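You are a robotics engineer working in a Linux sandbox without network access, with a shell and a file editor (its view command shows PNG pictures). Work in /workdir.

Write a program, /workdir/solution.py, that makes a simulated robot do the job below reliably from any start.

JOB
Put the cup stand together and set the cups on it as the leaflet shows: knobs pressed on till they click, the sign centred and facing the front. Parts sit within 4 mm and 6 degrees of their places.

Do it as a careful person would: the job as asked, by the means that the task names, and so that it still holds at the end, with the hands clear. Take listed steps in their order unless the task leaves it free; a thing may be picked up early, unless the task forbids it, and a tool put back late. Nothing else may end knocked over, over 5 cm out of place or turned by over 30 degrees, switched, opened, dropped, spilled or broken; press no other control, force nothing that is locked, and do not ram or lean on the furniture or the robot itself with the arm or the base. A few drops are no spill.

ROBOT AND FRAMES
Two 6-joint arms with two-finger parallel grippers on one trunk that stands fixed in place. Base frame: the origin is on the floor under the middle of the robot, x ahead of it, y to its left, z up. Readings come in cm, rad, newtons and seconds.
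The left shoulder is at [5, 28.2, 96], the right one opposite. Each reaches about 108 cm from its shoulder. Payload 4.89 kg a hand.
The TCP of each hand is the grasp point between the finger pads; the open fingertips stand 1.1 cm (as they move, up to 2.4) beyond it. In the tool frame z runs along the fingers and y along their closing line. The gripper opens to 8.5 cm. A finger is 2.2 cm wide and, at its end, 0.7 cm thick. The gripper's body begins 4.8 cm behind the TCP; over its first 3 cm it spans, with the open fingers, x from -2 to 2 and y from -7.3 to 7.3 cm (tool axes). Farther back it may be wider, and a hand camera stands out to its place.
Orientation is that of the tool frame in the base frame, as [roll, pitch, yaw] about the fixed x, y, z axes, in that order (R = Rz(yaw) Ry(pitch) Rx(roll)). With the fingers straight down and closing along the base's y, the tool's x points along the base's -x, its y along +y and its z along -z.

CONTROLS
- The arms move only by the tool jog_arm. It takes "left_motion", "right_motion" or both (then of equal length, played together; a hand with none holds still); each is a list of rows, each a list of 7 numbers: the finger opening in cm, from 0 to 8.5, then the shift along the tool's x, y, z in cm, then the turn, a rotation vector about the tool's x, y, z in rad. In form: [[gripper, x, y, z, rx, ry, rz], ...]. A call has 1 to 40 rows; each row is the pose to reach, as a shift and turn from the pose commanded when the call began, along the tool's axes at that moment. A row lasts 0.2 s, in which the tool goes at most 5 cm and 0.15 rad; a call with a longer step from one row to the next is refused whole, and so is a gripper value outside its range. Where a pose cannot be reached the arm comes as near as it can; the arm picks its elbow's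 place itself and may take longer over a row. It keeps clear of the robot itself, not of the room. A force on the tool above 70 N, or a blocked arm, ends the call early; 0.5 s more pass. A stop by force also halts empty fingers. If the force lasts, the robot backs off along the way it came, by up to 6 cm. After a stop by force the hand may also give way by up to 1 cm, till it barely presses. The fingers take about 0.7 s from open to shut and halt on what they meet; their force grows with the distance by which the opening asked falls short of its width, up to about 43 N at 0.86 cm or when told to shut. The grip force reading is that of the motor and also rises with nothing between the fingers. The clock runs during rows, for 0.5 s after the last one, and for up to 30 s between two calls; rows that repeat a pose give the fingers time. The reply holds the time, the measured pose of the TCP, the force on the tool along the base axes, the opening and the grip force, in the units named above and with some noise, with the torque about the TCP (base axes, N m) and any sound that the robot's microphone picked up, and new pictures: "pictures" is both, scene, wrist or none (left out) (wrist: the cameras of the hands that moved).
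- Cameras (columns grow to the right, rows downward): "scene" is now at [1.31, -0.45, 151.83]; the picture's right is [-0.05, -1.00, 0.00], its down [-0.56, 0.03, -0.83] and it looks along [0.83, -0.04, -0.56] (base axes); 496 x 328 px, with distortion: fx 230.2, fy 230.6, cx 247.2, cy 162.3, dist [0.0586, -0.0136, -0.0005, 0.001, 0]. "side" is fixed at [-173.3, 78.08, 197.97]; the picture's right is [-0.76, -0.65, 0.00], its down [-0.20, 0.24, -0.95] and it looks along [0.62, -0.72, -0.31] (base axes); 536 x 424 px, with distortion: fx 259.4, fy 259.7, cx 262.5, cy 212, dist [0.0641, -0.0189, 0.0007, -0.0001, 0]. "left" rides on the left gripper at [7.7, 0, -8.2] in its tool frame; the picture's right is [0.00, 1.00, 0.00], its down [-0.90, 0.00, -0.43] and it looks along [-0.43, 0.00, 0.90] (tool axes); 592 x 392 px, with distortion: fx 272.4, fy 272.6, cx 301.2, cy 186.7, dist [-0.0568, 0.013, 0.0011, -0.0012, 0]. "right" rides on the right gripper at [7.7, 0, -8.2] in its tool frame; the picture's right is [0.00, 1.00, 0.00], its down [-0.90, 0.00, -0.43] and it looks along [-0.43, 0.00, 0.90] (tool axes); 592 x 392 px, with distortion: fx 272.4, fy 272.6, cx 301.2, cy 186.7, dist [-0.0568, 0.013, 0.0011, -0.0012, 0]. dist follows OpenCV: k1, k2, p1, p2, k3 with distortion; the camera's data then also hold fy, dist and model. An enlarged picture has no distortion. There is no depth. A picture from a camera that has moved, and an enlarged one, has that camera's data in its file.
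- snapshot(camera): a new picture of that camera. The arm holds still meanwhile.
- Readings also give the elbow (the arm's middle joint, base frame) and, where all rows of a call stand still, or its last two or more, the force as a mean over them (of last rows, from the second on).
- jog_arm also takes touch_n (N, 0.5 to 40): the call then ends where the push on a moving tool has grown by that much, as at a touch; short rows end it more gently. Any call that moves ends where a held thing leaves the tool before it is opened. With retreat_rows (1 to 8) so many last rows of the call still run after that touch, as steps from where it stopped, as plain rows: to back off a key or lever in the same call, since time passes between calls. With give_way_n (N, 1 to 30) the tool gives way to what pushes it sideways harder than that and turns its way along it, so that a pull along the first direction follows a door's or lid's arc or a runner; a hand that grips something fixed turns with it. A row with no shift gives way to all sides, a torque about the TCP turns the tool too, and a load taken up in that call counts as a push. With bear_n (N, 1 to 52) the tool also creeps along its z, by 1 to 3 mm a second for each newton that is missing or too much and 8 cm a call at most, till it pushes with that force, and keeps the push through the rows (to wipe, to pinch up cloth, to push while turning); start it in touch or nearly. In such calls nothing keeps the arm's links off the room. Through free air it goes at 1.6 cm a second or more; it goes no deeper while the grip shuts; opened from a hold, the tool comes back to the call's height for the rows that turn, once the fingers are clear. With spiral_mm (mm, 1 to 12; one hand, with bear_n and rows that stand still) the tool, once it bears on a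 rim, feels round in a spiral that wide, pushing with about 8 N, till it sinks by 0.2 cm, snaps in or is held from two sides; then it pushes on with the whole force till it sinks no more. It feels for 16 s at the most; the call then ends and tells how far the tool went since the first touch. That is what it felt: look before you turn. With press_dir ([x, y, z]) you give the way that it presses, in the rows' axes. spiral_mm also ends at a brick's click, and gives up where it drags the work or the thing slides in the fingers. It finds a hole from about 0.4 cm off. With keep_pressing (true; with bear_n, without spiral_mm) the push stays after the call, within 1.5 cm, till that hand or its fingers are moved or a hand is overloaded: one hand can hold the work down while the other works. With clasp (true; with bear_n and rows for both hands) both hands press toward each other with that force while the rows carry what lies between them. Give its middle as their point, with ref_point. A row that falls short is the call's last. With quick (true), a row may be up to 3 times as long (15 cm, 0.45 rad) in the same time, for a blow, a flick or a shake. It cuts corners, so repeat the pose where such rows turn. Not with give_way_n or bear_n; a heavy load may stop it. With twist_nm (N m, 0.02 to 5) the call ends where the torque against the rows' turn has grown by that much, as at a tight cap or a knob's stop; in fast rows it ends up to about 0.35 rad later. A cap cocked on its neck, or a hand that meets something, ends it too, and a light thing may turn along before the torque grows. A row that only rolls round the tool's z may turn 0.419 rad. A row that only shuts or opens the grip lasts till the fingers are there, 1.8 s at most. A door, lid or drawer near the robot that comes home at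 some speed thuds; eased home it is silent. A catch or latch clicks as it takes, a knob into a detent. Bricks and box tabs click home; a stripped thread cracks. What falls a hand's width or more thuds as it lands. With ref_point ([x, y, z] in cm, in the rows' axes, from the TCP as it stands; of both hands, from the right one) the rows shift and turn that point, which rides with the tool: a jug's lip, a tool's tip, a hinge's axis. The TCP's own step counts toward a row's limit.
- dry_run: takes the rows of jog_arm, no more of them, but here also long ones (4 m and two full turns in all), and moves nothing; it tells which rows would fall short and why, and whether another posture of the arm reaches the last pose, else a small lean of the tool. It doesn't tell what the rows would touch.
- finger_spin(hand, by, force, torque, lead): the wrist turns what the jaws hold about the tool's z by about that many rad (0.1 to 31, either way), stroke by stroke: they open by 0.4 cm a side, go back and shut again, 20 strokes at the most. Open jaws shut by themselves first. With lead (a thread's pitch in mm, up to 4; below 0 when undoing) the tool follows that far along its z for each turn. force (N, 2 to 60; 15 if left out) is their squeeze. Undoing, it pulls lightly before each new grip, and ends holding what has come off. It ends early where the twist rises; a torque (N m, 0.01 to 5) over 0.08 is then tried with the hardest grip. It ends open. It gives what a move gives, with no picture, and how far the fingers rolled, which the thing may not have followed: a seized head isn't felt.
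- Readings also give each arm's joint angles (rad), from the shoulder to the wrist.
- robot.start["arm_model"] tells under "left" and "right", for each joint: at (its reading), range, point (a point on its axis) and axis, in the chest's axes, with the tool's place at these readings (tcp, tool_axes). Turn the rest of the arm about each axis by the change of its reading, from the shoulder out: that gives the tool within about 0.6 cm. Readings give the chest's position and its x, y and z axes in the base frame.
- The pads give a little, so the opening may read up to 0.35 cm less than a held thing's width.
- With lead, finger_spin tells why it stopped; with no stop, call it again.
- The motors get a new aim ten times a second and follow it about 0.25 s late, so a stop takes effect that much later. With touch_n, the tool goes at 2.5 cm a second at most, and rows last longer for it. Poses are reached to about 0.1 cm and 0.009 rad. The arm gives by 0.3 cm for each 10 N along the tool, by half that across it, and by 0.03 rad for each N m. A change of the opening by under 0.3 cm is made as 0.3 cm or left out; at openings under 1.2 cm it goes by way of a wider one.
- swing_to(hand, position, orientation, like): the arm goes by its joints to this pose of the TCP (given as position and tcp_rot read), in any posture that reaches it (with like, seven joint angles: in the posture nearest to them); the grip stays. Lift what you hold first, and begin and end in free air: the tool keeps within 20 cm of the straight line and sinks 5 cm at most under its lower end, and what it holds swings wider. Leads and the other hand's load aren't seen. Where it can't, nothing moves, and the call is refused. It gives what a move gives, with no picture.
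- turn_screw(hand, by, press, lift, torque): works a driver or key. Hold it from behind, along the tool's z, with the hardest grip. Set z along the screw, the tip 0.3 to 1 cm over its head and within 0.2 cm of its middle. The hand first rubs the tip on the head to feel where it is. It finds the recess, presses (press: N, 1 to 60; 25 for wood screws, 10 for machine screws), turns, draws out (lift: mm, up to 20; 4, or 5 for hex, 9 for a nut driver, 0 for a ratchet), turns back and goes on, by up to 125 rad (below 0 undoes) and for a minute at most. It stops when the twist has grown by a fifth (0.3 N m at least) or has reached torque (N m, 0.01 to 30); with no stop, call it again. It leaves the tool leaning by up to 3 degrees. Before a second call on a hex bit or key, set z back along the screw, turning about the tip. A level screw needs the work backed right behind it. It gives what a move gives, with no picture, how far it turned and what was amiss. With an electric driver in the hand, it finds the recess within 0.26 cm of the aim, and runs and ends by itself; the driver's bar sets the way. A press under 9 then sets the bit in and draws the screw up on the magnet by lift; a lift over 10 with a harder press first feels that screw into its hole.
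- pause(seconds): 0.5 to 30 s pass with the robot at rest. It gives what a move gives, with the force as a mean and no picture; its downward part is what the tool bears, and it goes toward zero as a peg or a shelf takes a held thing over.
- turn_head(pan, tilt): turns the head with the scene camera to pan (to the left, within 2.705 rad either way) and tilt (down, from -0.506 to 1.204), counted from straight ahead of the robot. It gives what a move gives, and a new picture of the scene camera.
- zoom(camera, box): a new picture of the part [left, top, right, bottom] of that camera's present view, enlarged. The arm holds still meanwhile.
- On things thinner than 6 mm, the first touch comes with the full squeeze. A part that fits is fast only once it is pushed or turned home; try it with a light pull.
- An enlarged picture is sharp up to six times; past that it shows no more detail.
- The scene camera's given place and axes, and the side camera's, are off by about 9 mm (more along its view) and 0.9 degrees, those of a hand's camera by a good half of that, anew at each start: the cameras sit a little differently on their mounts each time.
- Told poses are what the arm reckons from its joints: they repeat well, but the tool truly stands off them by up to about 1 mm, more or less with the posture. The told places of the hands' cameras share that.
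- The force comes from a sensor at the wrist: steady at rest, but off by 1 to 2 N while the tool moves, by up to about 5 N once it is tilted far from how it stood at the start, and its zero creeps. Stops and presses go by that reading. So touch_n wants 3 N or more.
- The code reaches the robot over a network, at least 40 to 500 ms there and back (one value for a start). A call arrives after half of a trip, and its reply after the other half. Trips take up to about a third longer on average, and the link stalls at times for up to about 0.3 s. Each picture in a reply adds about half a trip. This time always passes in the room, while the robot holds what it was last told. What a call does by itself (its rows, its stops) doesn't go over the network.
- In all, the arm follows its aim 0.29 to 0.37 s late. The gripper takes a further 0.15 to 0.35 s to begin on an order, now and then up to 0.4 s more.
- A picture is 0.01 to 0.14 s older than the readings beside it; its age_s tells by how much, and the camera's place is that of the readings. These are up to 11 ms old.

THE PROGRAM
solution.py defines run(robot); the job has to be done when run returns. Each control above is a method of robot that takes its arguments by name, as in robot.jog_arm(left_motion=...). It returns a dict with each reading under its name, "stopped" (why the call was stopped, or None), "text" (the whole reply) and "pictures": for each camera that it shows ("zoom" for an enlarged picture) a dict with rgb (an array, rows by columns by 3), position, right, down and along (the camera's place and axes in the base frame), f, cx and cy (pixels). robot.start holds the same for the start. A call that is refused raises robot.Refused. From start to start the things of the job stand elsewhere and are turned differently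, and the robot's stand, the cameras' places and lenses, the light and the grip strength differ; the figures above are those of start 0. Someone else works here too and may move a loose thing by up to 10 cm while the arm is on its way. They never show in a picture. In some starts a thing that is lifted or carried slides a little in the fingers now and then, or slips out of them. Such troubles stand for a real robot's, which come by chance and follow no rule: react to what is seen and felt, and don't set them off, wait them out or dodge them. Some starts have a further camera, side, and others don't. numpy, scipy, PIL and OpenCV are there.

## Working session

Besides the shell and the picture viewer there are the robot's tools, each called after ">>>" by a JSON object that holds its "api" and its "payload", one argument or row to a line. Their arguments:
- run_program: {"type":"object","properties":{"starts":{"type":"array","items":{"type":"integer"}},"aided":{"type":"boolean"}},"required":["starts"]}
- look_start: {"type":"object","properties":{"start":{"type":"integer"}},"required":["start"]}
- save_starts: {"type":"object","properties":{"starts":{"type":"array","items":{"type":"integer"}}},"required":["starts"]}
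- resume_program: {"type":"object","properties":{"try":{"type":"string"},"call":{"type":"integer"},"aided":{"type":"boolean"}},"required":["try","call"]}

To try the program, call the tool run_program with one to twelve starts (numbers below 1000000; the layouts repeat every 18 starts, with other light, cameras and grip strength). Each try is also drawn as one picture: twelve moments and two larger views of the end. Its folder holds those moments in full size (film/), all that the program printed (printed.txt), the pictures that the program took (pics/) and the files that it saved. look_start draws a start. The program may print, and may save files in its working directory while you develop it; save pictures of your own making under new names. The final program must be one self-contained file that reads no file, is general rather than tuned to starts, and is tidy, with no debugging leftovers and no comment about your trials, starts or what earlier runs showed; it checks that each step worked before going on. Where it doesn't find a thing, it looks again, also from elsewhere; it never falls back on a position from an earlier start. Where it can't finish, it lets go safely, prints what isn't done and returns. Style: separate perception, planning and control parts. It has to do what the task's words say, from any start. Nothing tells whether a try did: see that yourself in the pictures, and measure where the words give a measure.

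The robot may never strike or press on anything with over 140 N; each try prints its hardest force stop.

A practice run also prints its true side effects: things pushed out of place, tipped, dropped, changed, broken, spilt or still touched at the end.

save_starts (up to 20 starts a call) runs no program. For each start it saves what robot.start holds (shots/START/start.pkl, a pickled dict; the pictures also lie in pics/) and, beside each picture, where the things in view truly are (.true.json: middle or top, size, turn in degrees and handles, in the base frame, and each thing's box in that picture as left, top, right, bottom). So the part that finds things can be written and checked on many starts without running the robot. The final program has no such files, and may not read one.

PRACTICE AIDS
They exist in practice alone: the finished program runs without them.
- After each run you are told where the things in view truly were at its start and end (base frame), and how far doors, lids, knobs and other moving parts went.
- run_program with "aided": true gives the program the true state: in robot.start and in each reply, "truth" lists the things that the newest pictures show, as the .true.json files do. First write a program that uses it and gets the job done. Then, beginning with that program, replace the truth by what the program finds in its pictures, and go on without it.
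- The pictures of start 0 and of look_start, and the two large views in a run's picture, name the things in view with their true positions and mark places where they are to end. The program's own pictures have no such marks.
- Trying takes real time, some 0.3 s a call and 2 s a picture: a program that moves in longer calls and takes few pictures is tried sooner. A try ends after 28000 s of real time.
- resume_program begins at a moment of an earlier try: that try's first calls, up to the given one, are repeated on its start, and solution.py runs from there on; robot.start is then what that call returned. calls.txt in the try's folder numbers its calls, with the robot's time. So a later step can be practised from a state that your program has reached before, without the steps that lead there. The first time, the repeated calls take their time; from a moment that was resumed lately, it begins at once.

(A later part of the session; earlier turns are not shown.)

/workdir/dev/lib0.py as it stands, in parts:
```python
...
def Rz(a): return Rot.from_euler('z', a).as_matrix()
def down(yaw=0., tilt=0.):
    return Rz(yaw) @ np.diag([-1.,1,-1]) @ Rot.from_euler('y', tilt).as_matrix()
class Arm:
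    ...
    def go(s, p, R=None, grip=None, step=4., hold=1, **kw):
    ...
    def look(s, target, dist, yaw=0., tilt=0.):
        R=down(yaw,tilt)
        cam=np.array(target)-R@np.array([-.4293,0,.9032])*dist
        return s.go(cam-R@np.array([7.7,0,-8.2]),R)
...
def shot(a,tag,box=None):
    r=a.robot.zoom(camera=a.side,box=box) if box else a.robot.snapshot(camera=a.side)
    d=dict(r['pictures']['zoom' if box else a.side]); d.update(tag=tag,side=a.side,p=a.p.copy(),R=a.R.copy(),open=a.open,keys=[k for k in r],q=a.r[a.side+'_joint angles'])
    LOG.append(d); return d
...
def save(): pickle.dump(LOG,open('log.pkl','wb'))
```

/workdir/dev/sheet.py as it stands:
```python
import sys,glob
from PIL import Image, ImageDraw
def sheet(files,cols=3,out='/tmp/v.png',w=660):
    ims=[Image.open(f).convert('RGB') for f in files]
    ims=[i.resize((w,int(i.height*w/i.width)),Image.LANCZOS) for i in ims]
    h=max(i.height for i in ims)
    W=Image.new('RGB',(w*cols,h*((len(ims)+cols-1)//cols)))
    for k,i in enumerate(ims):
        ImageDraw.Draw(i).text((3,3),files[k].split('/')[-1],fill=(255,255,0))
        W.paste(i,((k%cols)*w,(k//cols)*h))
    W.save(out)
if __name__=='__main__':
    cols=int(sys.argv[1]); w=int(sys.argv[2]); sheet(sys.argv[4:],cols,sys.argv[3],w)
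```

View /tmp/s.png

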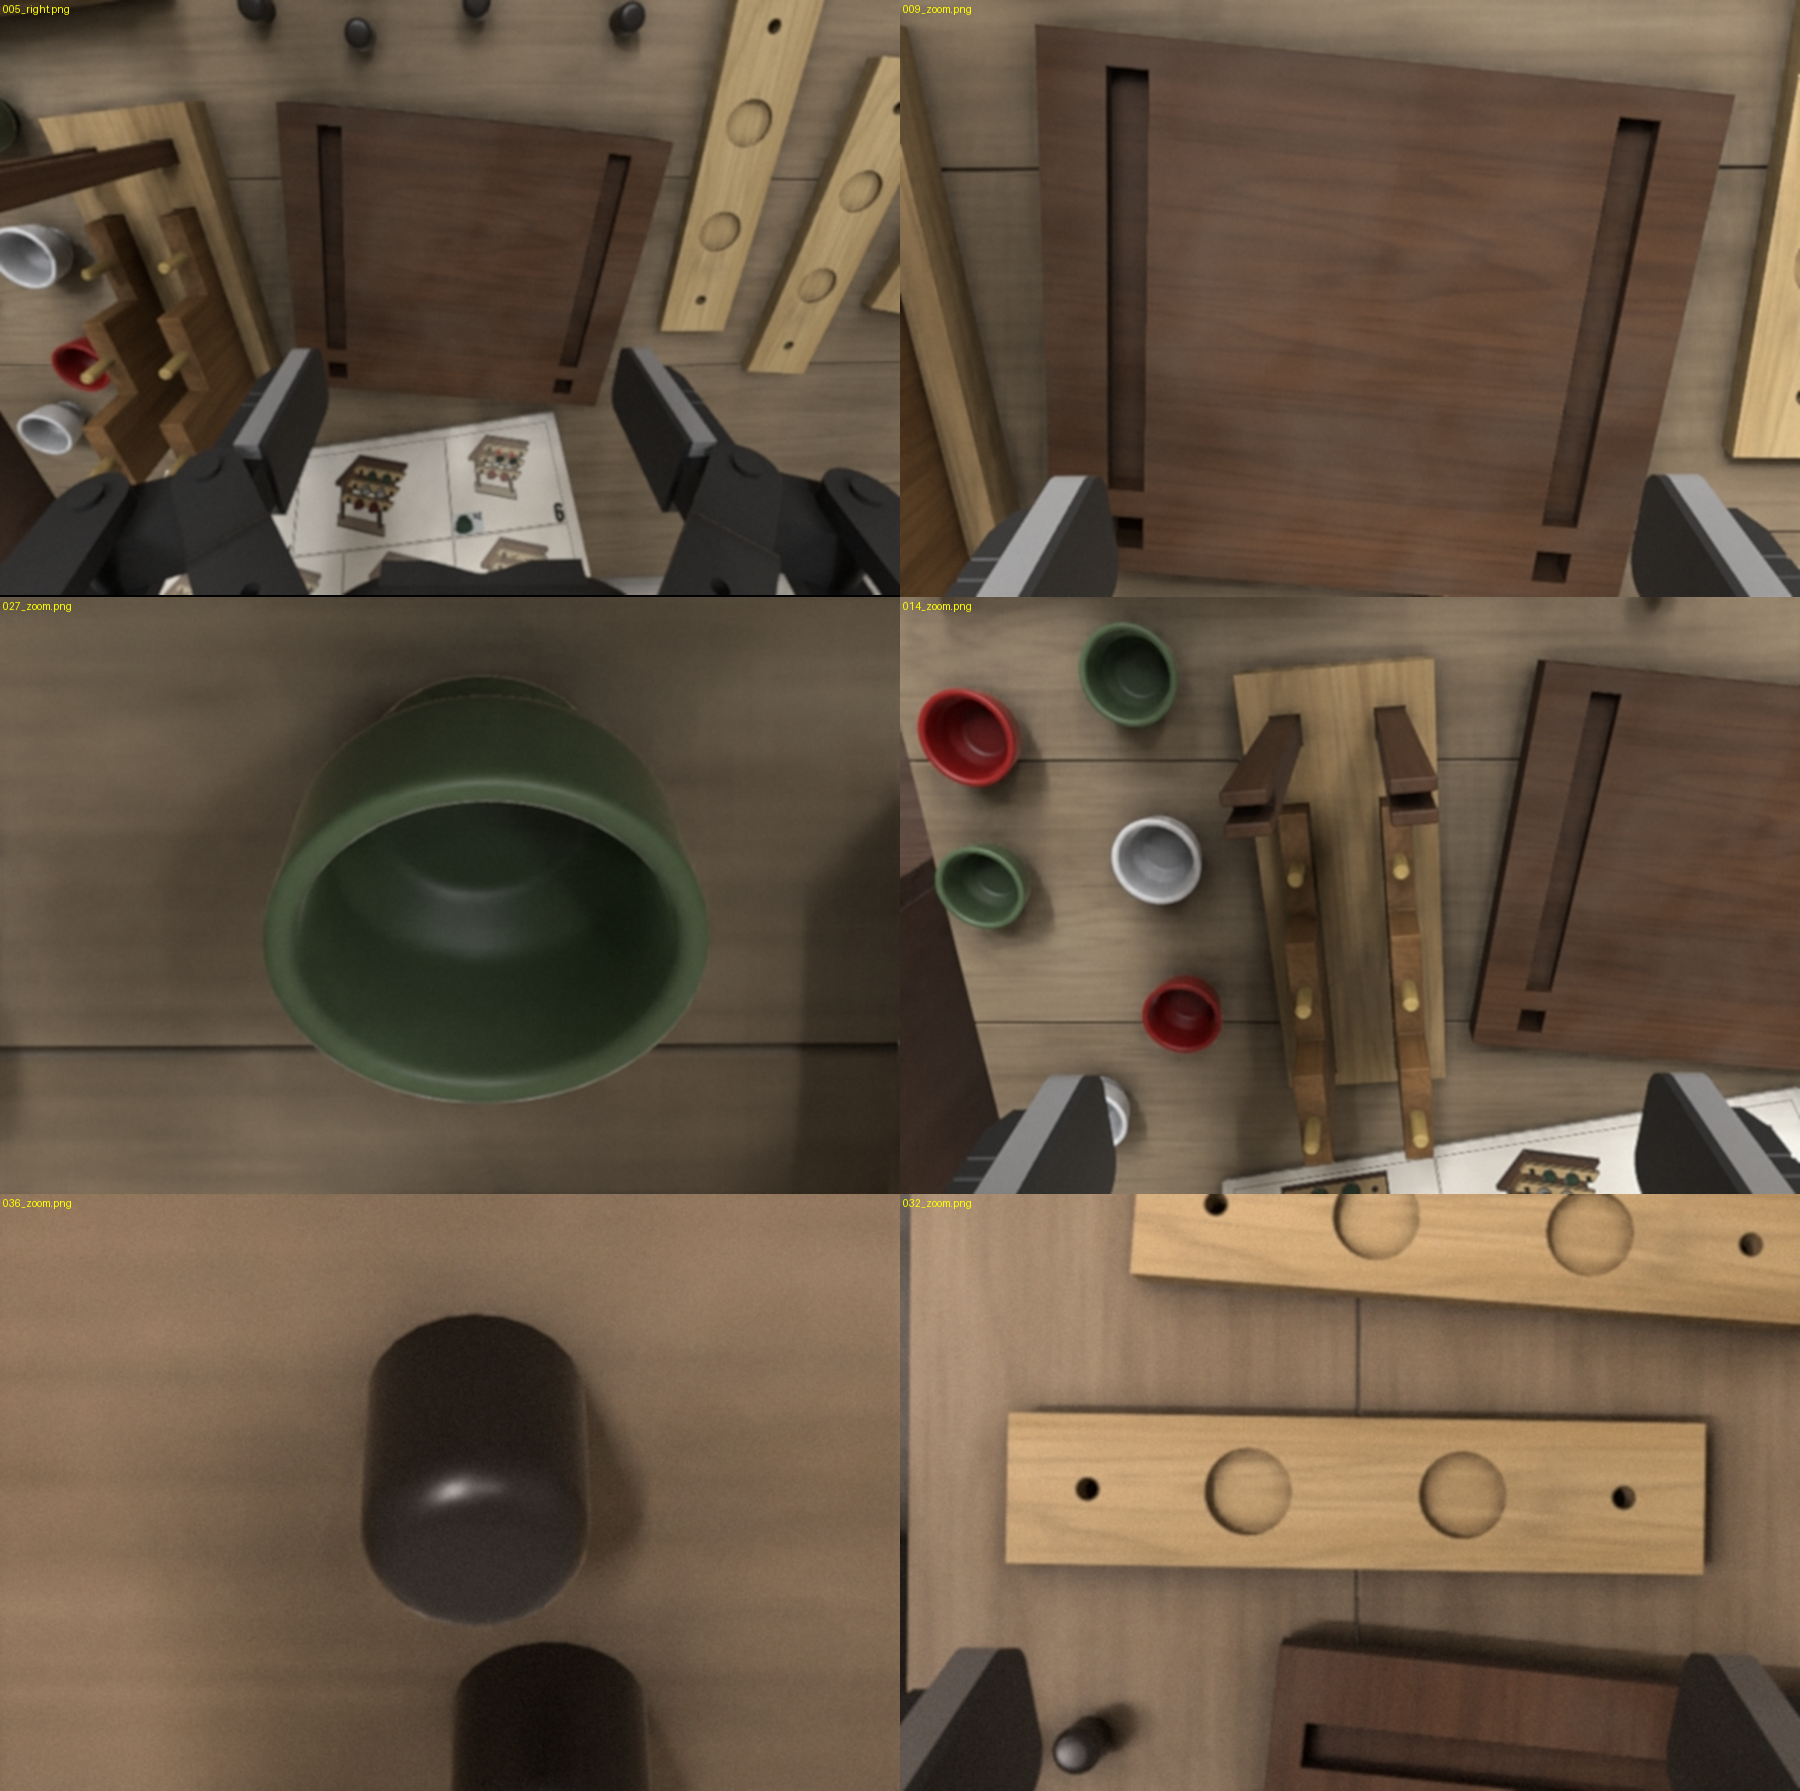

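```bash
cd /workdir && python3 - <<'E'
from PIL import Image
import numpy as np, cv2
ims=[]
for s in range(18):
    im=np.array(Image.open(f'shots/{s}/pics/000_scene.png').convert('RGB'))[120:270,110:390]
    im=cv2.resize(im,None,fx=2.2,fy=2.2,interpolation=cv2.INTER_CUBIC); cv2.putText(im,str(s),(5,20),0,.7,(255,255,0),2); ims.append(im)
Image.fromarray(np.vstack([np.hstack(ims[i:i+3]) for i in range(0,18,3)])).save('/tmp/s.png')
E
```

```text
(no output)
```

View /tmp/s.png

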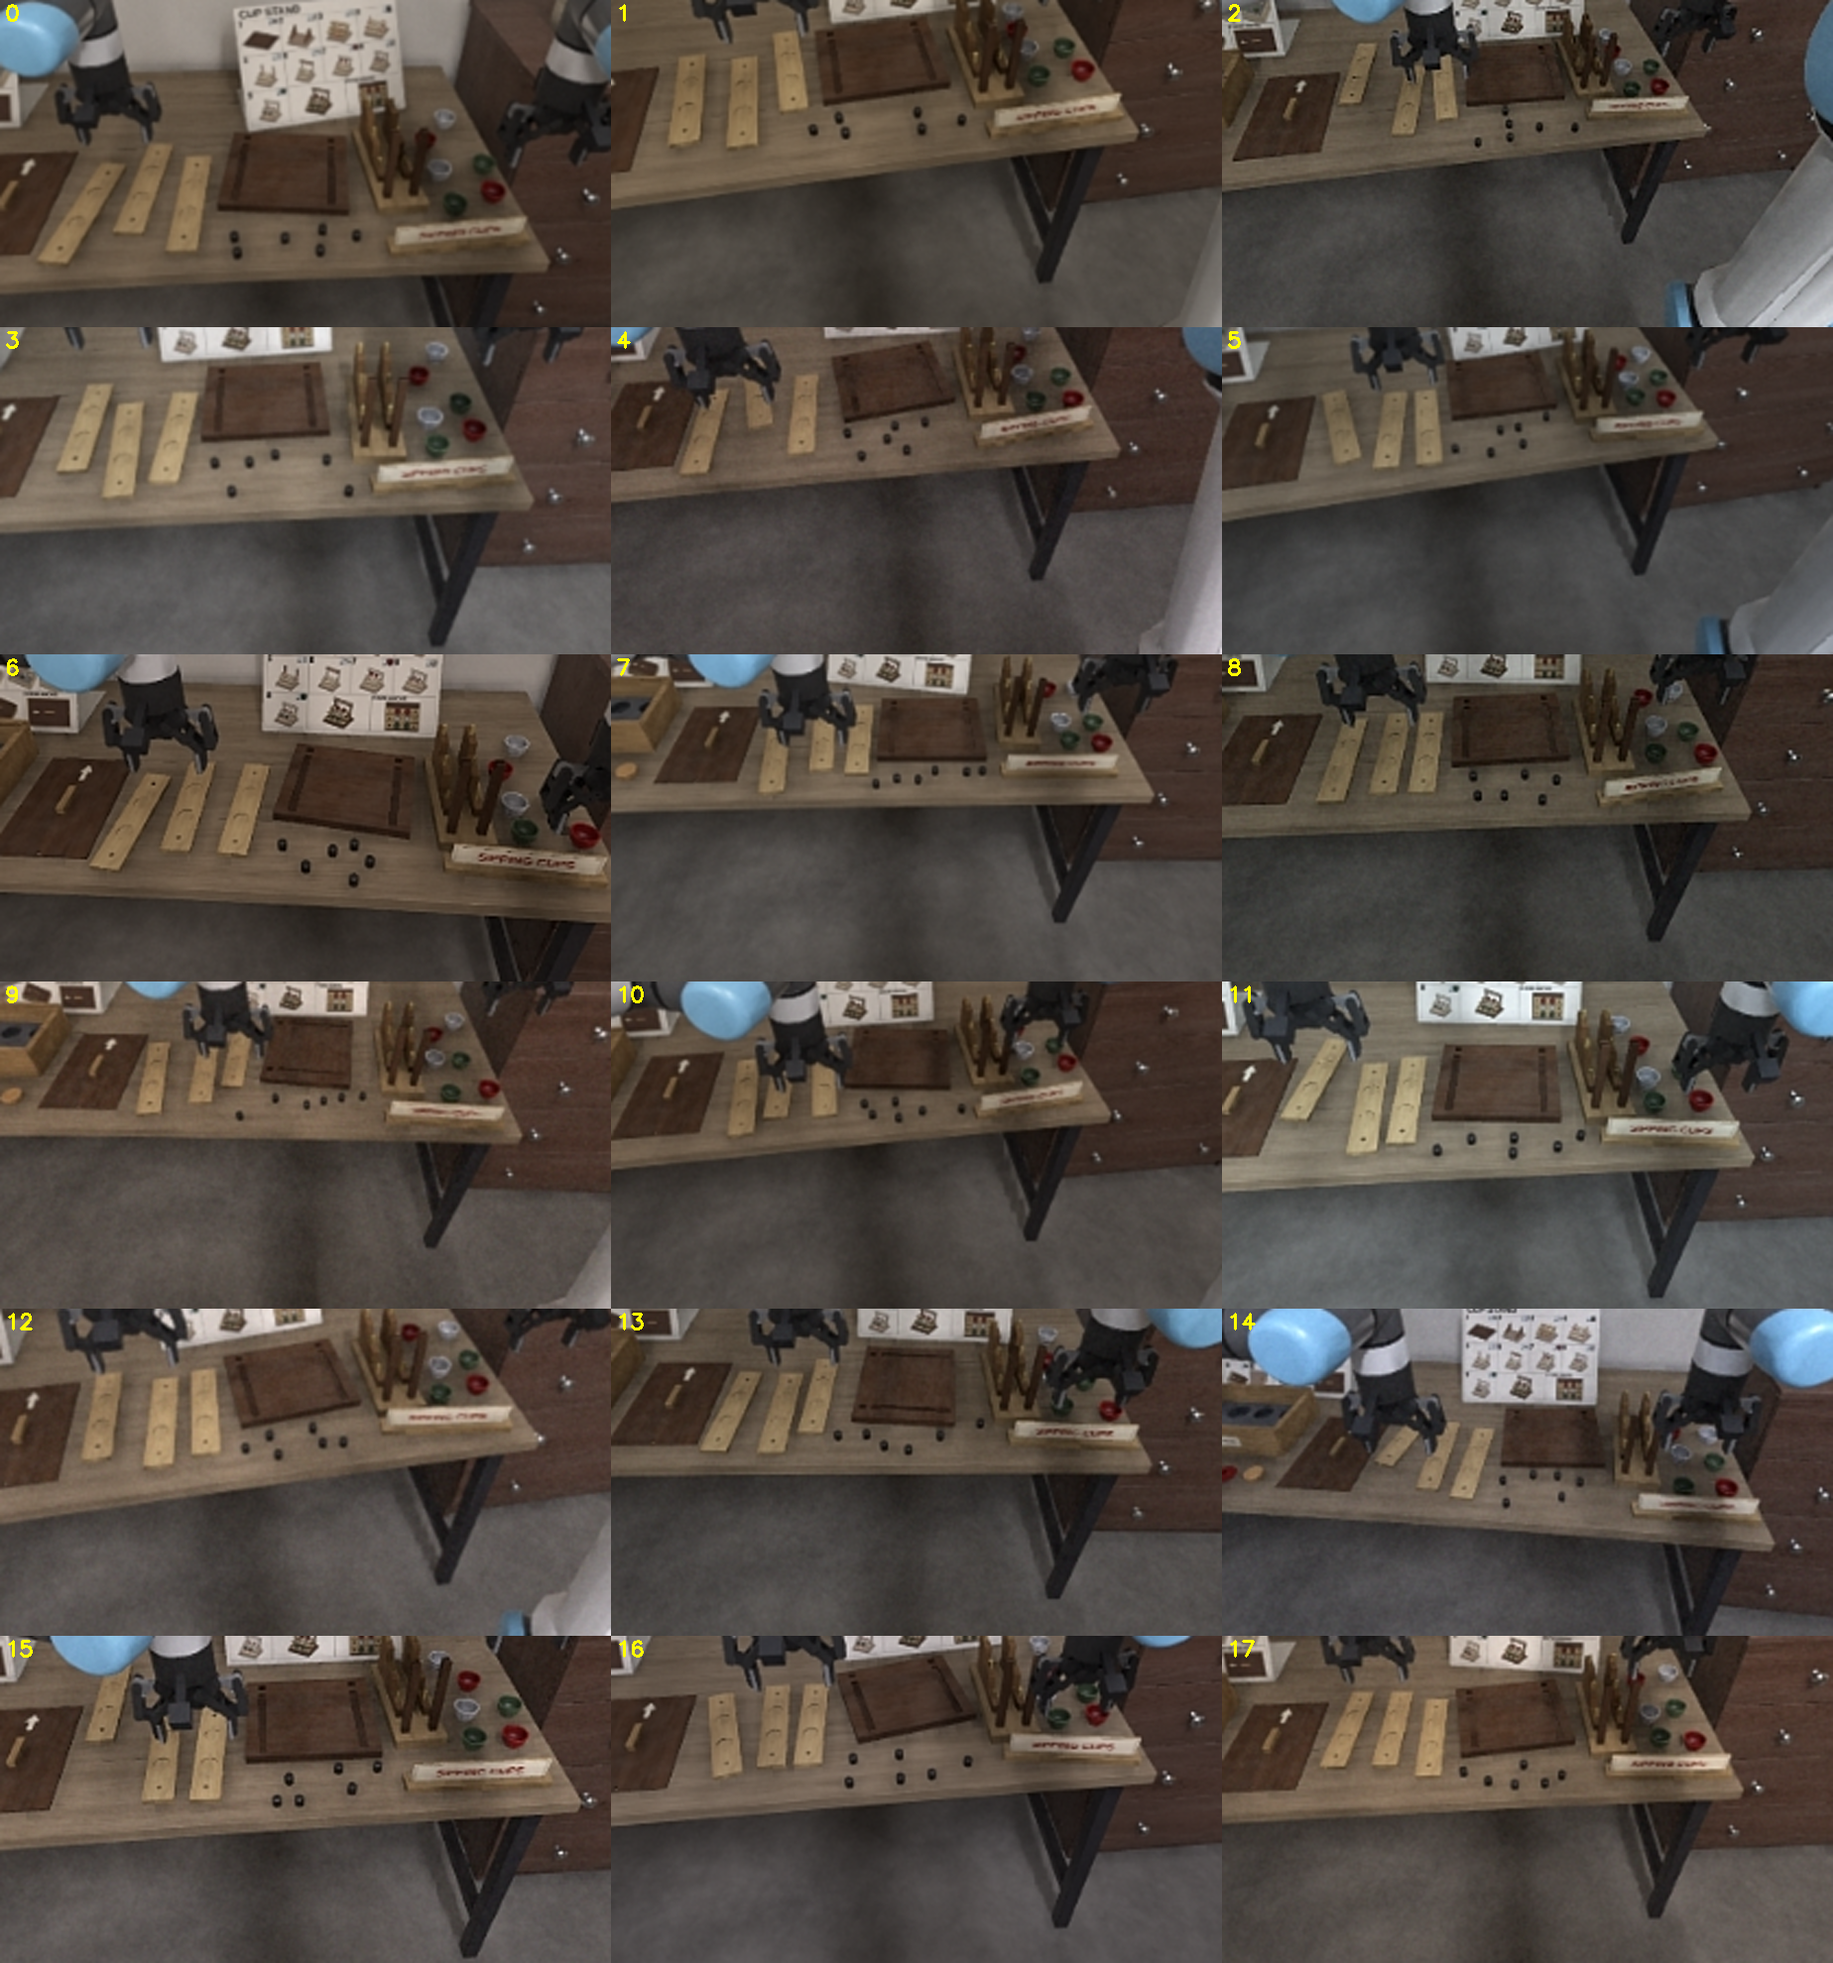

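```bash
cd /workdir/dev && python3 cal0.py 2>&1 | grep -v '^n ' | head -8; cat meas.py | head -50; python3 meas.py 2>&1 | tail -20; cat ../runs/006_start0/calls.txt | head -5
```

```text
left 0 [84.856 -2.851 75.013 -1.667  0.06   0.328  0.459  0.006 -0.004 -0.007] [-95.539   0.323  -0.223  -0.424] [0.005 0.005 0.015 0.001 0.022 0.013 0.013]
left -0.5 [84.859 -2.845 74.975 -1.666  0.006  0.294  0.488  0.006 -0.003 -0.008] [-95.443   0.362  -0.183  -0.481] [0.005 0.005 0.016 0.001 0.022 0.014 0.013]
[84.866 -2.857 75.006 -1.669  0.059  0.337  0.498  0.006 -0.004 -0.006  1.643 18.034 -1.499  1.589  9.692  9.977]
    [-0.002 -0.015 -0.006] [-0.004 -0.033 -0.014]
    [-0.001 -0.005  0.003] [ 0.075 -0.047  0.026]
    [ 0.045 -0.122  0.141] [ 0.194 -0.151 -0.078]
    [ 0.004  0.007 -0.011] [-0.027 -0.013 -0.039]
    [ 0.007  0.024 -0.007] [-0.02   0.016 -0.017]
from fit0 import *
exec(open('src/a_geometry.py').read())
L=pickle.load(open('/workdir/runs/006_start0/log.pkl','rb'))
def gen(shape,T,Tc,others=()):
    eye=apply(inverse(T),Tc[:3,3]); r=shape.outline(eye)
    return r
def solve(x0,build,views,cal,rads,prior=None,show=None):
    # build(x)-> list of (shape,T)
    x=np.array(x0,float)
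    for rad in rads:
        parts=build(x); masks=[]
        def world(parts,k,keep=None):
            Tc=views[k].T@tw(cal); out=[]
            for sh,T in parts:
                eye=apply(inverse(T),Tc[:3,3])
                rows=np.vstack([sh.edges]+[lathe_edges(c,p,eye0[k][len(out)],*rest) for c,p,*rest in sh.lathes])
                out.append(np.hstack([apply(T,rows[:,MID]),rows[:,EXTENT]@T[:3,:3].T,rows[:,FACE_A]@T[:3,:3].T,rows[:,FACE_B]@T[:3,:3].T]))
            return np.vstack(out),Tc
        eye0=[[apply(inverse(T),(v.T@tw(cal))[:3,3]) for _,T in parts] for v in views]
        for k in range(len(views)):
            W,Tc=world(parts,k); s=unit(Tc[:3,3]-W[:,:3]); a=(W[:,6:9]*s).sum(1); b=(W[:,9:]*s).sum(1)
            keep=(np.maximum(a,b)>0)&~((np.minimum(a,b)>0)&(np.minimum(a,b)<.25))
            for sh,T in parts:
                for sc in sh.screens: keep&=~sc.moved(T).hides(Tc[:3,3],W[:,:3])
            masks.append(keep)
        cache={}
        def fn(y,k):
            key=y.tobytes()
            if key not in cache: cache.clear(); cache[key]=build(y)
            W,Tc=world(cache[key],k); W=W[masks[k]]; return W[:,:6],np.zeros(len(W)),Tc
        x,s=fit(x,fn,views,[rad],prior=prior,show=show if rad==rads[-1] else None)
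    return x
def stretch(E,axis,src,dst):
    E=E.copy(); E[:,axis]=np.interp(E[:,axis],src,dst); return E
if __name__=='__main__':
    def base(x):
        E=np.vstack([box_edges((-13.5,13.5),(-11.75,11.75),(0,2))]+[hollow_edges((s-.82,s+.82),(-10.52,7.52),2) for s in(-10,10)]+[hollow_edges((s-.82,s+.82),(8.88,10.52),2,step=.5) for s in(-10,10)])
        return Shape('base',[Box.span((-13.5,13.5),(-11.75,11.75),(0,2))],E)
    B=base(0); cal={}
    for side in('left','right'):
        V=[View(d) for d in L if d['tag']=='base' and d['side']==side]
        x=np.array([84.8,-2.9,73,math.radians(-96),0,0,0,0,0,0])
        for rad in (16,12,8,5,3,3,2,2):
            rows=[B.outline(apply(inverse(flat(*x[:4])),(v.T@tw(x[4:]))[:3,3])) for v in V]
            def fn(x,k):
                T=flat(*x[:4]); r=rows[k]; flatm=(r[:,TONE]!=0)
                return np.hstack([ap(T,r[:,MID]),r[:,EXTENT]@T[:3,:3].T]),-r[:,TONE],V[k].T@tw(x[4:])
            x,s=fit(x,fn,V,[rad])
        print(side,x,np.degrees(x[[3,7,8,9]])); cal[side]=x[4:]
    pickle.dump(cal,open('/tmp/cal.pkl','wb'))
n 1097 med 0.188 inl 0.97
n 1097 med 0.184 inl 0.97
n 1077 med 0.175 inl 0.99
n 1076 med 0.169 inl 0.99
left [84.857 -2.855 73.017 -1.668  0.041  0.324  0.415  0.005 -0.004 -0.007] [-95.575   0.305  -0.203  -0.381]
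n 1125 med 0.275 inl 0.78
n 1051 med 0.18 inl 0.9
n 1049 med 0.161 inl 0.94
n 1049 med 0.151 inl 0.96
n 1049 med 0.147 inl 0.97
n 1049 med 0.149 inl 0.97
n 1048 med 0.147 inl 0.97
n 1048 med 0.151 inl 0.97
right [84.769 -2.909 72.999 -1.667 -0.319  0.367 -0.429  0.001 -0.     0.002] [-95.51    0.042  -0.005   0.135]
n 1123 med 0.727 inl 0.58
n 1121 med 0.519 inl 0.69
n 1091 med 0.439 inl 0.76
n 1063 med 0.4 inl 0.79
n 1021 med 0.376 inl 0.82
[ 87.71  -22.32   -1.497  88.132 -27.907  -1.497   0.      0.      3.574   6.476   9.98    2.177   0.393   1.573  17.939]
1 1.8 s jog_arm
2 3.4 s jog_arm
3 3.5 s snapshot
4 3.6 s snapshot
5 6.7 s jog_arm
```

```bash
cd /workdir/dev && python3 meas.py 2>&1 | tail -12 | grep -v '^n '; sed -n 50,80p meas.py; python3 meas3.py 2>&1 | grep -v '^n ' | tail; cat /workdir/solution.py | tail -30
```

```text
right [84.769 -2.909 72.999 -1.667 -0.319  0.367 -0.429  0.001 -0.     0.002] [-95.51    0.042  -0.005   0.135]
[ 87.71  -22.32   -1.497  88.132 -27.907  -1.497   0.      0.      3.574   6.476   9.98    2.177   0.393   1.573  17.939]
    pickle.dump(cal,open('/tmp/cal.pkl','wb'))
    V=[View(d) for d in L if d['tag']=='sides']
    out=[(-9,0),(9,0),(9,9.8),(3,9.8),(3,6.8),(-3,6.8),(-3,3.8),(-9,3.8)]
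    E0=prism_edges(out,0,-.8,.8); E0=E0[E0[:,2]>1]
    def sides(x):
        h1,h2,h3,ph,pr,w,l=x[8:]
        E=stretch(E0,2,[0,3.8,6.8,9.8],[0,h1,h2,h3]); E[:,0]*=w/1.6; E[:,1]*=l/18
        sh=Shape('side',[Box.span((-.8,.8),(y,9),(0,h)) for y,h in((-9,h1),(-3,h2),(3,h3))],E,[((0,y,h),[(pr,0),(pr,ph-.05),(pr-.05,ph)]) for y,h in((-6,h1),(0,h2),(6,h3))])
        return [(sh,flat(x[0],x[1],74.5,x[2])),(sh,flat(x[3],x[4],74.5,x[5]))]
    x=solve([87.8,-22.4,-1.5,88.2,-28,-1.5,0,0,3.8,6.8,9.8,2.4,.4,1.6,18],sides,V,cal['right'],[8,6,4,3,2],prior=[1]*15,show='/tmp/v.png'); print(x)
[ 72.349 -36.797   2.148   2.541   2.087   1.438]
[63.291  7.009  0.883  0.404]
rack [  5.202 -16.025  10.015   2.487]
sign [ 64.31  -34.923  -1.489  13.491   1.817   1.758  12.447   6.091]
def corners(t):
    s=np.array(t['size'])/2
    return np.array([[i,j,k] for i in(-1,1) for j in(-1,1) for k in(-1,1)])*s@Rz(math.radians(t['yaw'])).T+t['centre']
def save(): pickle.dump(LOG,open('log.pkl','wb'))
def run(robot):
    np.set_printoptions(precision=3,suppress=True,linewidth=200)
    A=Arm(robot,'right'); f=open('out.txt','w')
    T=np.array([80,-8,84.]); R0=down(.05,-.25)
    A.go(T+[-5,0,15],R0,grip=1.6); A.go(T,R0)
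    def show(tag): print(tag,A.p-T,1000*Rot.from_matrix(R0.T@A.R).as_rotvec(),A.r['t'],file=f)
    show('arrive')
    for k in range(4): A.go(T,R0,hold=0); show('corr')
    def raw(v,n=1,**kw):
        v=np.r_[R0.T@v[:3],v[3:]]
        A.take(robot.jog_arm(right_motion=[[1.6,*map(float,v*(k+1)/n)] for k in range(n)],pictures='none',**kw))
    for ax,st in((0,.02),(1,.02),(2,.03),(5,.002),(4,.002),(3,.002)):
        for sg in(1,1,1,1,-1,-1,-1,-1):
            v=np.zeros(6); v[ax]=st*sg; raw(v); show(f'ax{ax} {sg:+d}')
    for k in range(3): raw(np.array([0,0,-.5,0,0,0]),3); show('down')
    for k in range(2): raw(np.array([0,0,.5,0,0,0]),3); show('up')
    for k in range(2): raw(np.array([0,0,-.5,0,0,0]),3); show('down')
    A.take(robot.pause(seconds=2)); show('pause')
    A.take(robot.pause(seconds=5)); show('pause')
    A.go([65,-15,100],down()); L=Arm(robot,"left"); L.go([65,25,104],down(-1.57,-1.1),grip=8.5)
    for g in (8.5,3.2):
        A.go(A.p,grip=g,hold=4); shot(L,'grip',[170,90,430,300]); 
    A.go(A.p,down(1.57),grip=3.2,hold=4); shot(L,'grip',[170,90,430,300])
    A.go(A.p,down(1.57),grip=8.5,hold=4); shot(L,'grip',[170,90,430,300])
    r=robot.snapshot(camera='scene'); 
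    save()
```

```bash
cd /workdir && cat > dev/exp_head.py <<'E'
def P(*a): return np.array(a,float)
def frame(x,y,z,yaw):
    return lambda *p: P(x,y,z)+Rz(yaw)@P(*p)
OUT=open('out.txt','w')
def log(*a): print(*a,file=OUT,flush=True)
def rep(A,tag,ref=None,R=None):
    r=A.r; d=A.p-(ref if ref is not None else 0)
    if R is not None: d=R.T@d
    t=r['text']
    log(tag,d.round(3),'F',A.F.round(1),'M',np.round(r[A.side+'_wrist_torque'],2),'op',A.open,'t',r['t'],'|',r['stopped'],'|',{k:v for k,v in r.items() if not k.startswith(('left_','right_','chest','head')) and k not in('text','pictures','truth','t','stopped','taken')})
E
cat > dev/exp1.py <<'E'
def run(robot):
    np.set_printoptions(precision=3,suppress=True,linewidth=200)
    A=Arm(robot,'right'); L=Arm(robot,'left')
    by=math.radians(-95.51); B=frame(84.769,-2.909,73,by)
    S=frame(87.71,-22.32,74.5,-1.497)
    g=P(0,4,9.0)
    R1=down(-1.497+math.pi/2,-.15)
    A.go(S(*g)+[-3,0,18],R1,grip=3.2); A.go(S(*g)+[0,0,6],R1); A.go(S(*g),R1,step=1,touch_n=6); rep(A,'at',S(*g))
    A.go(A.p,R1,grip=0,hold=3); rep(A,'grip',S(*g))
    A.go(A.p+[0,0,3],R1,step=.5); rep(A,'lift',S(*g))
    A.go(A.p+[0,0,8],R1); shot(A,'held')
    R2=down(by+math.pi/2,-.15)
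    T=B(10,-1.5+g[1],1.2+g[2])
    A.go(T+[0,0,10],R2); A.go(T+[0,0,1.6],R2); 
    shot(A,'above')
    L.look(B(10,-1.5,2),30,-1.2,-.7); shot(L,'side')
    for dx in (0,.1,-.1,.2,-.2,.3,-.3):
        o=Rz(by)@P(dx,0,0)
        A.go(T+o+[0,0,1.4],R2); rep(A,f'pre {dx}',T,Rz(by))
        A.go(T+o+[0,0,-.3],R2,step=.15,touch_n=5); rep(A,f'  dn {dx}',T,Rz(by))
        A.go(A.p+[0,0,1.2],R2,step=.5)
    for dx,dy in ((.2,0),(-.15,.15),(0,-.2)):
        o=Rz(by)@P(dx,dy,0)
        A.go(T+o+[0,0,1.1],R2); rep(A,f'pre {dx} {dy}',T,Rz(by))
        A.go(A.p,hold=1,bear_n=10,spiral_mm=4,press_dir=[float(v) for v in A.R.T@[0,0,-1]]); rep(A,f'  sp',T,Rz(by)); log(A.r['text'])
        A.go(A.p+[0,0,1.6],R2,step=.5)
    shot(L,'side'); save()
E
cat dev/lib0.py dev/exp_head.py dev/exp1.py > solution.py
```

```text
(no output)
```

>>> {"api": "run_program", "payload": {
  "starts": [0]
}}

```text
start 0: the program ran to its end; ended at 93 s after 43 calls; force stops 0; side effects: stand side0 is still touched; picture: runs/009_start0/film.png
truly, at the start (base frame, cm): cup stand base middle [84.8, -2.9, 74.0], turned -96.0 degrees; stepped side middle [87.8, -22.4, 80.6], turned -86.0 degrees; sign post middle [74.8, -23.3, 83.0], turned -86.0 degrees; stepped side middle [88.2, -28.0, 80.6], turned -86.0 degrees; sign post middle [75.3, -28.9, 83.0], turned -86.0 degrees; stand shelf middle [77.2, 17.2, 73.6], turned -1.0 degrees; green sipping cup middle [72.4, -36.8, 74.6], turned -6.0 degrees; green sipping cup middle [84.0, -46.9, 74.6], turned -179.0 degrees; stand shelf middle [81.9, 27.3, 73.6], turned -4.0 degrees; white sipping cup middle [82.4, -36.5, 74.6], turned -169.0 degrees; white sipping cup middle [100.6, -43.1, 74.6], turned -2.0 degrees; stand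 shelf middle [75.7, 37.9, 73.6], turned -10.0 degrees; red sipping cup middle [92.7, -36.1, 74.6], turned -179.0 degrees; red sipping cup middle [75.5, -45.8, 74.6], turned 163.0 degrees; cup sign middle [64.4, -35.0, 76.3], turned -85.0 degrees; black knob middle [63.3, 6.9, 74.0], turned -104.0 degrees
truly, at the end (base frame, cm): cup stand base middle [84.7, -2.8, 74.0], turned -96.0 degrees; stepped side middle [82.4, -12.8, 81.6], turned -95.0 degrees; sign post middle [74.8, -23.3, 83.0], turned -86.0 degrees; stepped side middle [88.2, -28.0, 80.6], turned -86.0 degrees; sign post middle [75.3, -28.9, 83.0], turned -86.0 degrees; stand shelf middle [77.2, 17.2, 73.6], turned -1.0 degrees; green sipping cup middle [72.4, -36.8, 74.6], turned -6.0 degrees; green sipping cup middle [84.0, -46.9, 74.6], turned -179.0 degrees; stand shelf middle [81.9, 27.3, 73.6], turned -4.0 degrees; white sipping cup middle [82.4, -36.5, 74.6], turned -169.0 degrees; white sipping cup middle [100.6, -43.1, 74.6], turned -2.0 degrees; stand shelf middle [75.7, 37.9, 73.6], turned -10.0 degrees; red sipping cup middle [92.7, -36.1, 74.6], turned -179.0 degrees; red sipping cup middle [75.5, -45.8, 74.6], turned 163.0 degrees; cup sign middle [64.4, -35.0, 76.3], turned -85.0 degrees; black knob middle [63.3, 6.9, 74.0], turned -104.0 degrees
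```

```bash
cd /workdir && cat runs/009_start0/out.txt | cut -c1-900; python3 dev/sheet.py 2 900 /tmp/s.png $(ls runs/009_start0/pics/*.png | grep -v 000_)
```

```text
at [0.051 0.045 0.06 ] F [ 0.5 -0.4  0.4] M [0.11 0.07 0.03] op 3.23 t 8.2 | None | {"right joints allow a turn about the tool's z of": [2.967, -2.967]}
grip [0.061 0.035 0.08 ] F [ 0.5 -0.6  0.1] M [ 0.06 -0.09  0.01] op 1.6 t 9.8 | None | {"right joints allow a turn about the tool's z of": [2.967, -2.967]}
lift [0.041 0.025 3.03 ] F [ 0.2  0.2 -1.5] M [0.   0.01 0.  ] op 1.6 t 12.0 | None | {"right joints allow a turn about the tool's z of": [2.967, -2.967]}
pre 0 [-0.036  0.029  1.39 ] F [ 0.5 -0.3 -1.3] M [0.08 0.04 0.02] op 1.6 t 21.2 | None | {"right joints allow a turn about the tool's z of": [2.618, -3.316]}
  dn 0 [-0.013  0.002  0.09 ] F [ 0.3 -0.6  0.8] M [ 0.05 -0.03  0.01] op 1.6 t 24.5 | stopped in row 13 (right hand): the force on the tool changed by as much as was asked; the commanded pose now lies on the row's line, as far along as the tool got | {"right joints allow a turn about the tool's z of": [2.618, -3.316], 'stopped in row 13 (right hand)': "the force on the tool changed by as much as was asked; the commanded pose now lies on the row's line, as far along as the tool got"}
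pre 0.1 [0.094 0.042 1.39 ] F [ 0.  -0.5 -1.9] M [ 0.1  -0.05  0.  ] op 1.6 t 27.3 | None | {"right joints allow a turn about the tool's z of": [2.618, -3.316]}
  dn 0.1 [0.046 0.017 0.07 ] F [-1.1 -0.4  1. ] M [ 0.09 -0.06  0.  ] op 1.6 t 30.4 | stopped in row 13 (right hand): the force on the tool changed by as much as was asked; the commanded pose now lies on the row's line, as far along as the tool got | {"right joints allow a turn about the tool's z of": [2.618, -3.316], 'stopped in row 13 (right hand)': "the force on the tool changed by as much as was asked; the commanded pose now lies on the row's line, as far along as the tool got"}
pre -0.1 [-0.115  0.012  1.41 ] F [ 0.1 -1.  -1.5] M [ 0.18 -0.03  0.  ] op 1.6 t 33.2 | None | {"right joints allow a turn about the tool's z of": [2.618, -3.316]}
  dn -0.1 [-0.059 -0.043  0.08 ] F [ 0.2 -0.7  0.6] M [ 0.01 -0.01  0.03] op 1.6 t 36.4 | stopped in row 13 (right hand): the force on the tool changed by as much as was asked; the commanded pose now lies on the row's line, as far along as the tool got | {"right joints allow a turn about the tool's z of": [2.618, -3.316], 'stopped in row 13 (right hand)': "the force on the tool changed by as much as was asked; the commanded pose now lies on the row's line, as far along as the tool got"}
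pre 0.2 [ 0.18 -0.02  1.38] F [ 0.2 -0.4 -1.1] M [0.07 0.02 0.01] op 1.6 t 39.2 | None | {"right joints allow a turn about the tool's z of": [2.618, -3.316]}
  dn 0.2 [0.177 0.01  0.87 ] F [ 0.1 -0.3  0.7] M [ 0.02 -0.03  0.  ] op 1.6 t 41.3 | stopped in row 7 (right hand): the force on the tool changed by as much as was asked; the commanded pose now lies on the row's line, as far along as the tool got | {"right joints allow a turn about the tool's z of": [2.618, -3.316], 'stopped in row 7 (right hand)': "the force on the tool changed by as much as was asked; the commanded pose now lies on the row's line, as far along as the tool got"}
pre -0.2 [-0.209  0.053  1.4  ] F [-0.2 -0.4 -1. ] M [ 0.09 -0.06  0.01] op 1.6 t 44.1 | None | {"right joints allow a turn about the tool's z of": [2.618, -3.316]}
  dn -0.2 [-0.229  0.051  0.86 ] F [ 0.  -0.3  0.9] M [ 0.08 -0.06  0.01] op 1.6 t 46.2 | stopped in row 8 (right hand): the force on the tool changed by as much as was asked; the commanded pose now lies on the row's line, as far along as the tool got | {"right joints allow a turn about the tool's z of": [2.618, -3.316], 'stopped in row 8 (right hand)': "the force on the tool changed by as much as was asked; the commanded pose now lies on the row's line, as far along as the tool got"}
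pre 0.3 [0.288 0.    1.38 ] F [ 0.3  0.1 -0.8] M [ 0.    0.01 -0.02] op 1.6 t 49.0 | None | {"right joints allow a turn about the tool's z of": [2.618, -3.316]}
  dn 0.3 [0.297 0.011 0.88 ] F [ 0.4 -0.5  0.1] M [ 0.08 -0.11  0.02] op 1.6 t 51.1 | stopped in row 7 (right hand): the force on the tool changed by as much as was asked; the commanded pose now lies on the row's line, as far along as the tool got | {"right joints allow a turn about the tool's z of": [2.618, -3.316], 'stopped in row 7 (right hand)': "the force on the tool changed by as much as was asked; the commanded pose now lies on the row's line, as far along as the tool got"}
pre -0.3 [-0.275  0.006  1.43 ] F [-0.5 -0.3 -1. ] M [ 0.09 -0.1   0.04] op 1.6 t 53.9 | None | {"right joints allow a turn about the tool's z of": [2.618, -3.316]}
  dn -0.3 [-0.303 -0.016  0.87 ] F [-0.2 -0.3  1.1] M [ 0.09 -0.05  0.01] op 1.6 t 56.1 | stopped in row 8 (right hand): the force on the tool changed by as much as was asked; the commanded pose now lies on the row's line, as far along as the tool got | {"right joints allow a turn about the tool's z of": [2.618, -3.316], 'stopped in row 8 (right hand)': "the force on the tool changed by as much as was asked; the commanded pose now lies on the row's line, as far along as the tool got"}
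pre 0.2 0 [ 0.206 -0.078  1.08 ] F [-0.5 -0.1 -0.8] M [ 0.04 -0.09  0.01] op 1.6 t 58.9 | None | {"right joints allow a turn about the tool's z of": [2.618, -3.316]}
  sp [ 0.123 -0.056  0.05 ] F [ 0.1 -0.3  0. ] M [ 0.03 -0.16  0.02] op 1.6 t 63.6 | stopped in row 2 (right hand): it sank and bears again, or is held from two sides; the commanded pose is now the measured one | {"right joints allow a turn about the tool's z of": [2.618, -3.316], 'the right tool went since the first touch': [0.02, 0.07, -0.81], 'stopped in row 2 (right hand)': 'it sank and bears again, or is held from two sides; the commanded pose is now the measured one'}
t: 63.6
left_position: [76.46, 2.35, 86.17]
left_tcp_rot: [3.138, 0.702, 1.939]
left_wrist_force: [-0.4, -2.0, -0.2]
left_mean force: [-0.11, -1.75, -0.09]
left_wrist_torque: [0.23, 0.0, 0.1]
left_opening: 8.51
left_grasp_force: 0.0
left_joint angles: [0.176, 0.77, 0.0, 1.522, 2.707, 0.988, -0.899]
left_elbow: [35.02, 36.1, 126.51]
right_position: [86.23, -13.22, 83.25]
right_tcp_rot: [3.134, 0.157, 3.042]
right_wrist_force: [0.1, -0.3, 0.0]
right_mean force: [-1.07, -0.3, 5.41]
right_wrist_torque: [0.03, -0.16, 0.02]
right_opening: 1.6
right_grasp_force: 42.8
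right_joint angles: [0.197, 0.951, 0.0, 1.014, 2.117, 1.609, 0.295]
right_elbow: [39.78, -34.51, 120.69]
right joints allow a turn about the tool's z of: [2.618, -3.316]
the right tool went since the first touch: [0.02, 0.07, -0.81]
chest position: [0.01, -0.01, 95.99]
chest axes: [[1.0, 0.0, 0.0], [0.0, 1.0, 0.0], [0.0, 0.0, 1.0]]
head pan, tilt: [-0.045, 0.593]
stopped in row 2 (right hand): it sank and bears again, or is held from two sides; the commanded pose is now the measured one
pre -0.15 0.15 [-0.089  0.165  1.1  ] F [-0.2 -0.1 -1.1] M [ 0.04 -0.05  0.02] op 1.6 t 66.6 | None | {"right joints allow a turn about the tool's z of": [2.618, -3.316]}
  sp [-0.094  0.004  0.06 ] F [-1.  -0.7  1.4] M [ 0.09 -0.05  0.02] op 1.6 t 69.8 | stopped in row 2 (right hand): it sank and bears again, or is held from two sides; the commanded pose is now the measured one | {"right joints allow a turn about the tool's z of": [2.618, -3.316], 'the right tool went since the first touch': [-0.16, -0.01, -0.72], 'stopped in row 2 (right hand)': 'it sank and bears again, or is held from two sides; the commanded pose is now the measured one'}
t: 69.8
left_position: [76.46, 2.35, 86.17]
left_tcp_rot: [3.138, 0.702, 1.939]
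left_wrist_force: [-0.2, -1.9, -0.2]
left_mean force: [-0.25, -1.97, -0.13]
left_wrist_torque: [0.22, 0.02, 0.08]
left_opening: 8.51
left_grasp_force: 0.0
left_joint angles: [0.176, 0.77, 0.0, 1.522, 2.707, 0.988, -0.899]
left_elbow: [35.02, 36.1, 126.51]
right_position: [86.31, -13.01, 83.26]
right_tcp_rot: [-3.133, 0.157, 3.044]
right_wrist_force: [-1.0, -0.7, 1.4]
right_mean force: [-2.15, -1.21, 4.98]
right_wrist_torque: [0.09, -0.05, 0.02]
right_opening: 1.6
right_grasp_force: 42.5
right_joint angles: [0.204, 0.956, 0.0, 1.0, 2.105, 1.625, 0.298]
right_elbow: [39.9, -34.3, 120.5]
right joints allow a turn about the tool's z of: [2.618, -3.316]
the right tool went since the first touch: [-0.16, -0.01, -0.72]
chest position: [0.0, -0.01, 95.99]
chest axes: [[1.0, 0.0, 0.0001], [0.0, 1.0, 0.0], [-0.0001, 0.0, 1.0]]
head pan, tilt: [-0.045, 0.593]
stopped in row 2 (right hand): it sank and bears again, or is held from two sides; the commanded pose is now the measured one
pre 0 -0.2 [-0.067 -0.164  1.07 ] F [ 0.4 -0.4 -1.1] M [ 0.09  0.03 -0.01] op 1.6 t 72.8 | None | {"right joints allow a turn about the tool's z of": [2.618, -3.316]}
  sp [-0.104  0.113  0.05 ] F [-0.5  0.9  7.6] M [ 0.05 -0.23 -0.45] op 1.6 t 90.6 | None | {"right joints allow a turn about the tool's z of": [2.618, -3.316], 'the right tool went since the first touch': [0.24, 0.04, -0.5]}
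t: 90.6
left_position: [76.44, 2.36, 86.18]
left_tcp_rot: [3.138, 0.702, 1.939]
left_wrist_force: [-0.1, -1.9, 0.1]
left_mean force: [-0.2, -1.98, -0.06]
left_wrist_torque: [0.24, 0.05, 0.06]
left_opening: 8.51
left_grasp_force: 0.1
left_joint angles: [0.176, 0.77, 0.0, 1.522, 2.707, 0.988, -0.899]
left_elbow: [35.02, 36.1, 126.51]
right_position: [86.42, -13.01, 83.25]
right_tcp_rot: [3.14, 0.131, 3.04]
right_wrist_force: [-0.5, 0.9, 7.6]
right_mean force: [-0.71, -0.55, 6.32]
right_wrist_torque: [0.05, -0.23, -0.45]
right_opening: 1.6
right_grasp_force: 43.1
right_joint angles: [0.199, 0.969, 0.0, 0.969, 2.063, 1.609, 0.298]
right_elbow: [40.2, -34.4, 120.01]
right joints allow a turn about the tool's z of: [2.618, -3.316]
the right tool went since the first touch: [0.24, 0.04, -0.5]
chest position: [-0.01, -0.01, 95.99]
chest axes: [[1.0, 0.0, 0.0003], [0.0, 1.0, -0.0001], [-0.0003, 0.0001, 1.0]]
head pan, tilt: [-0.045, 0.593]
```

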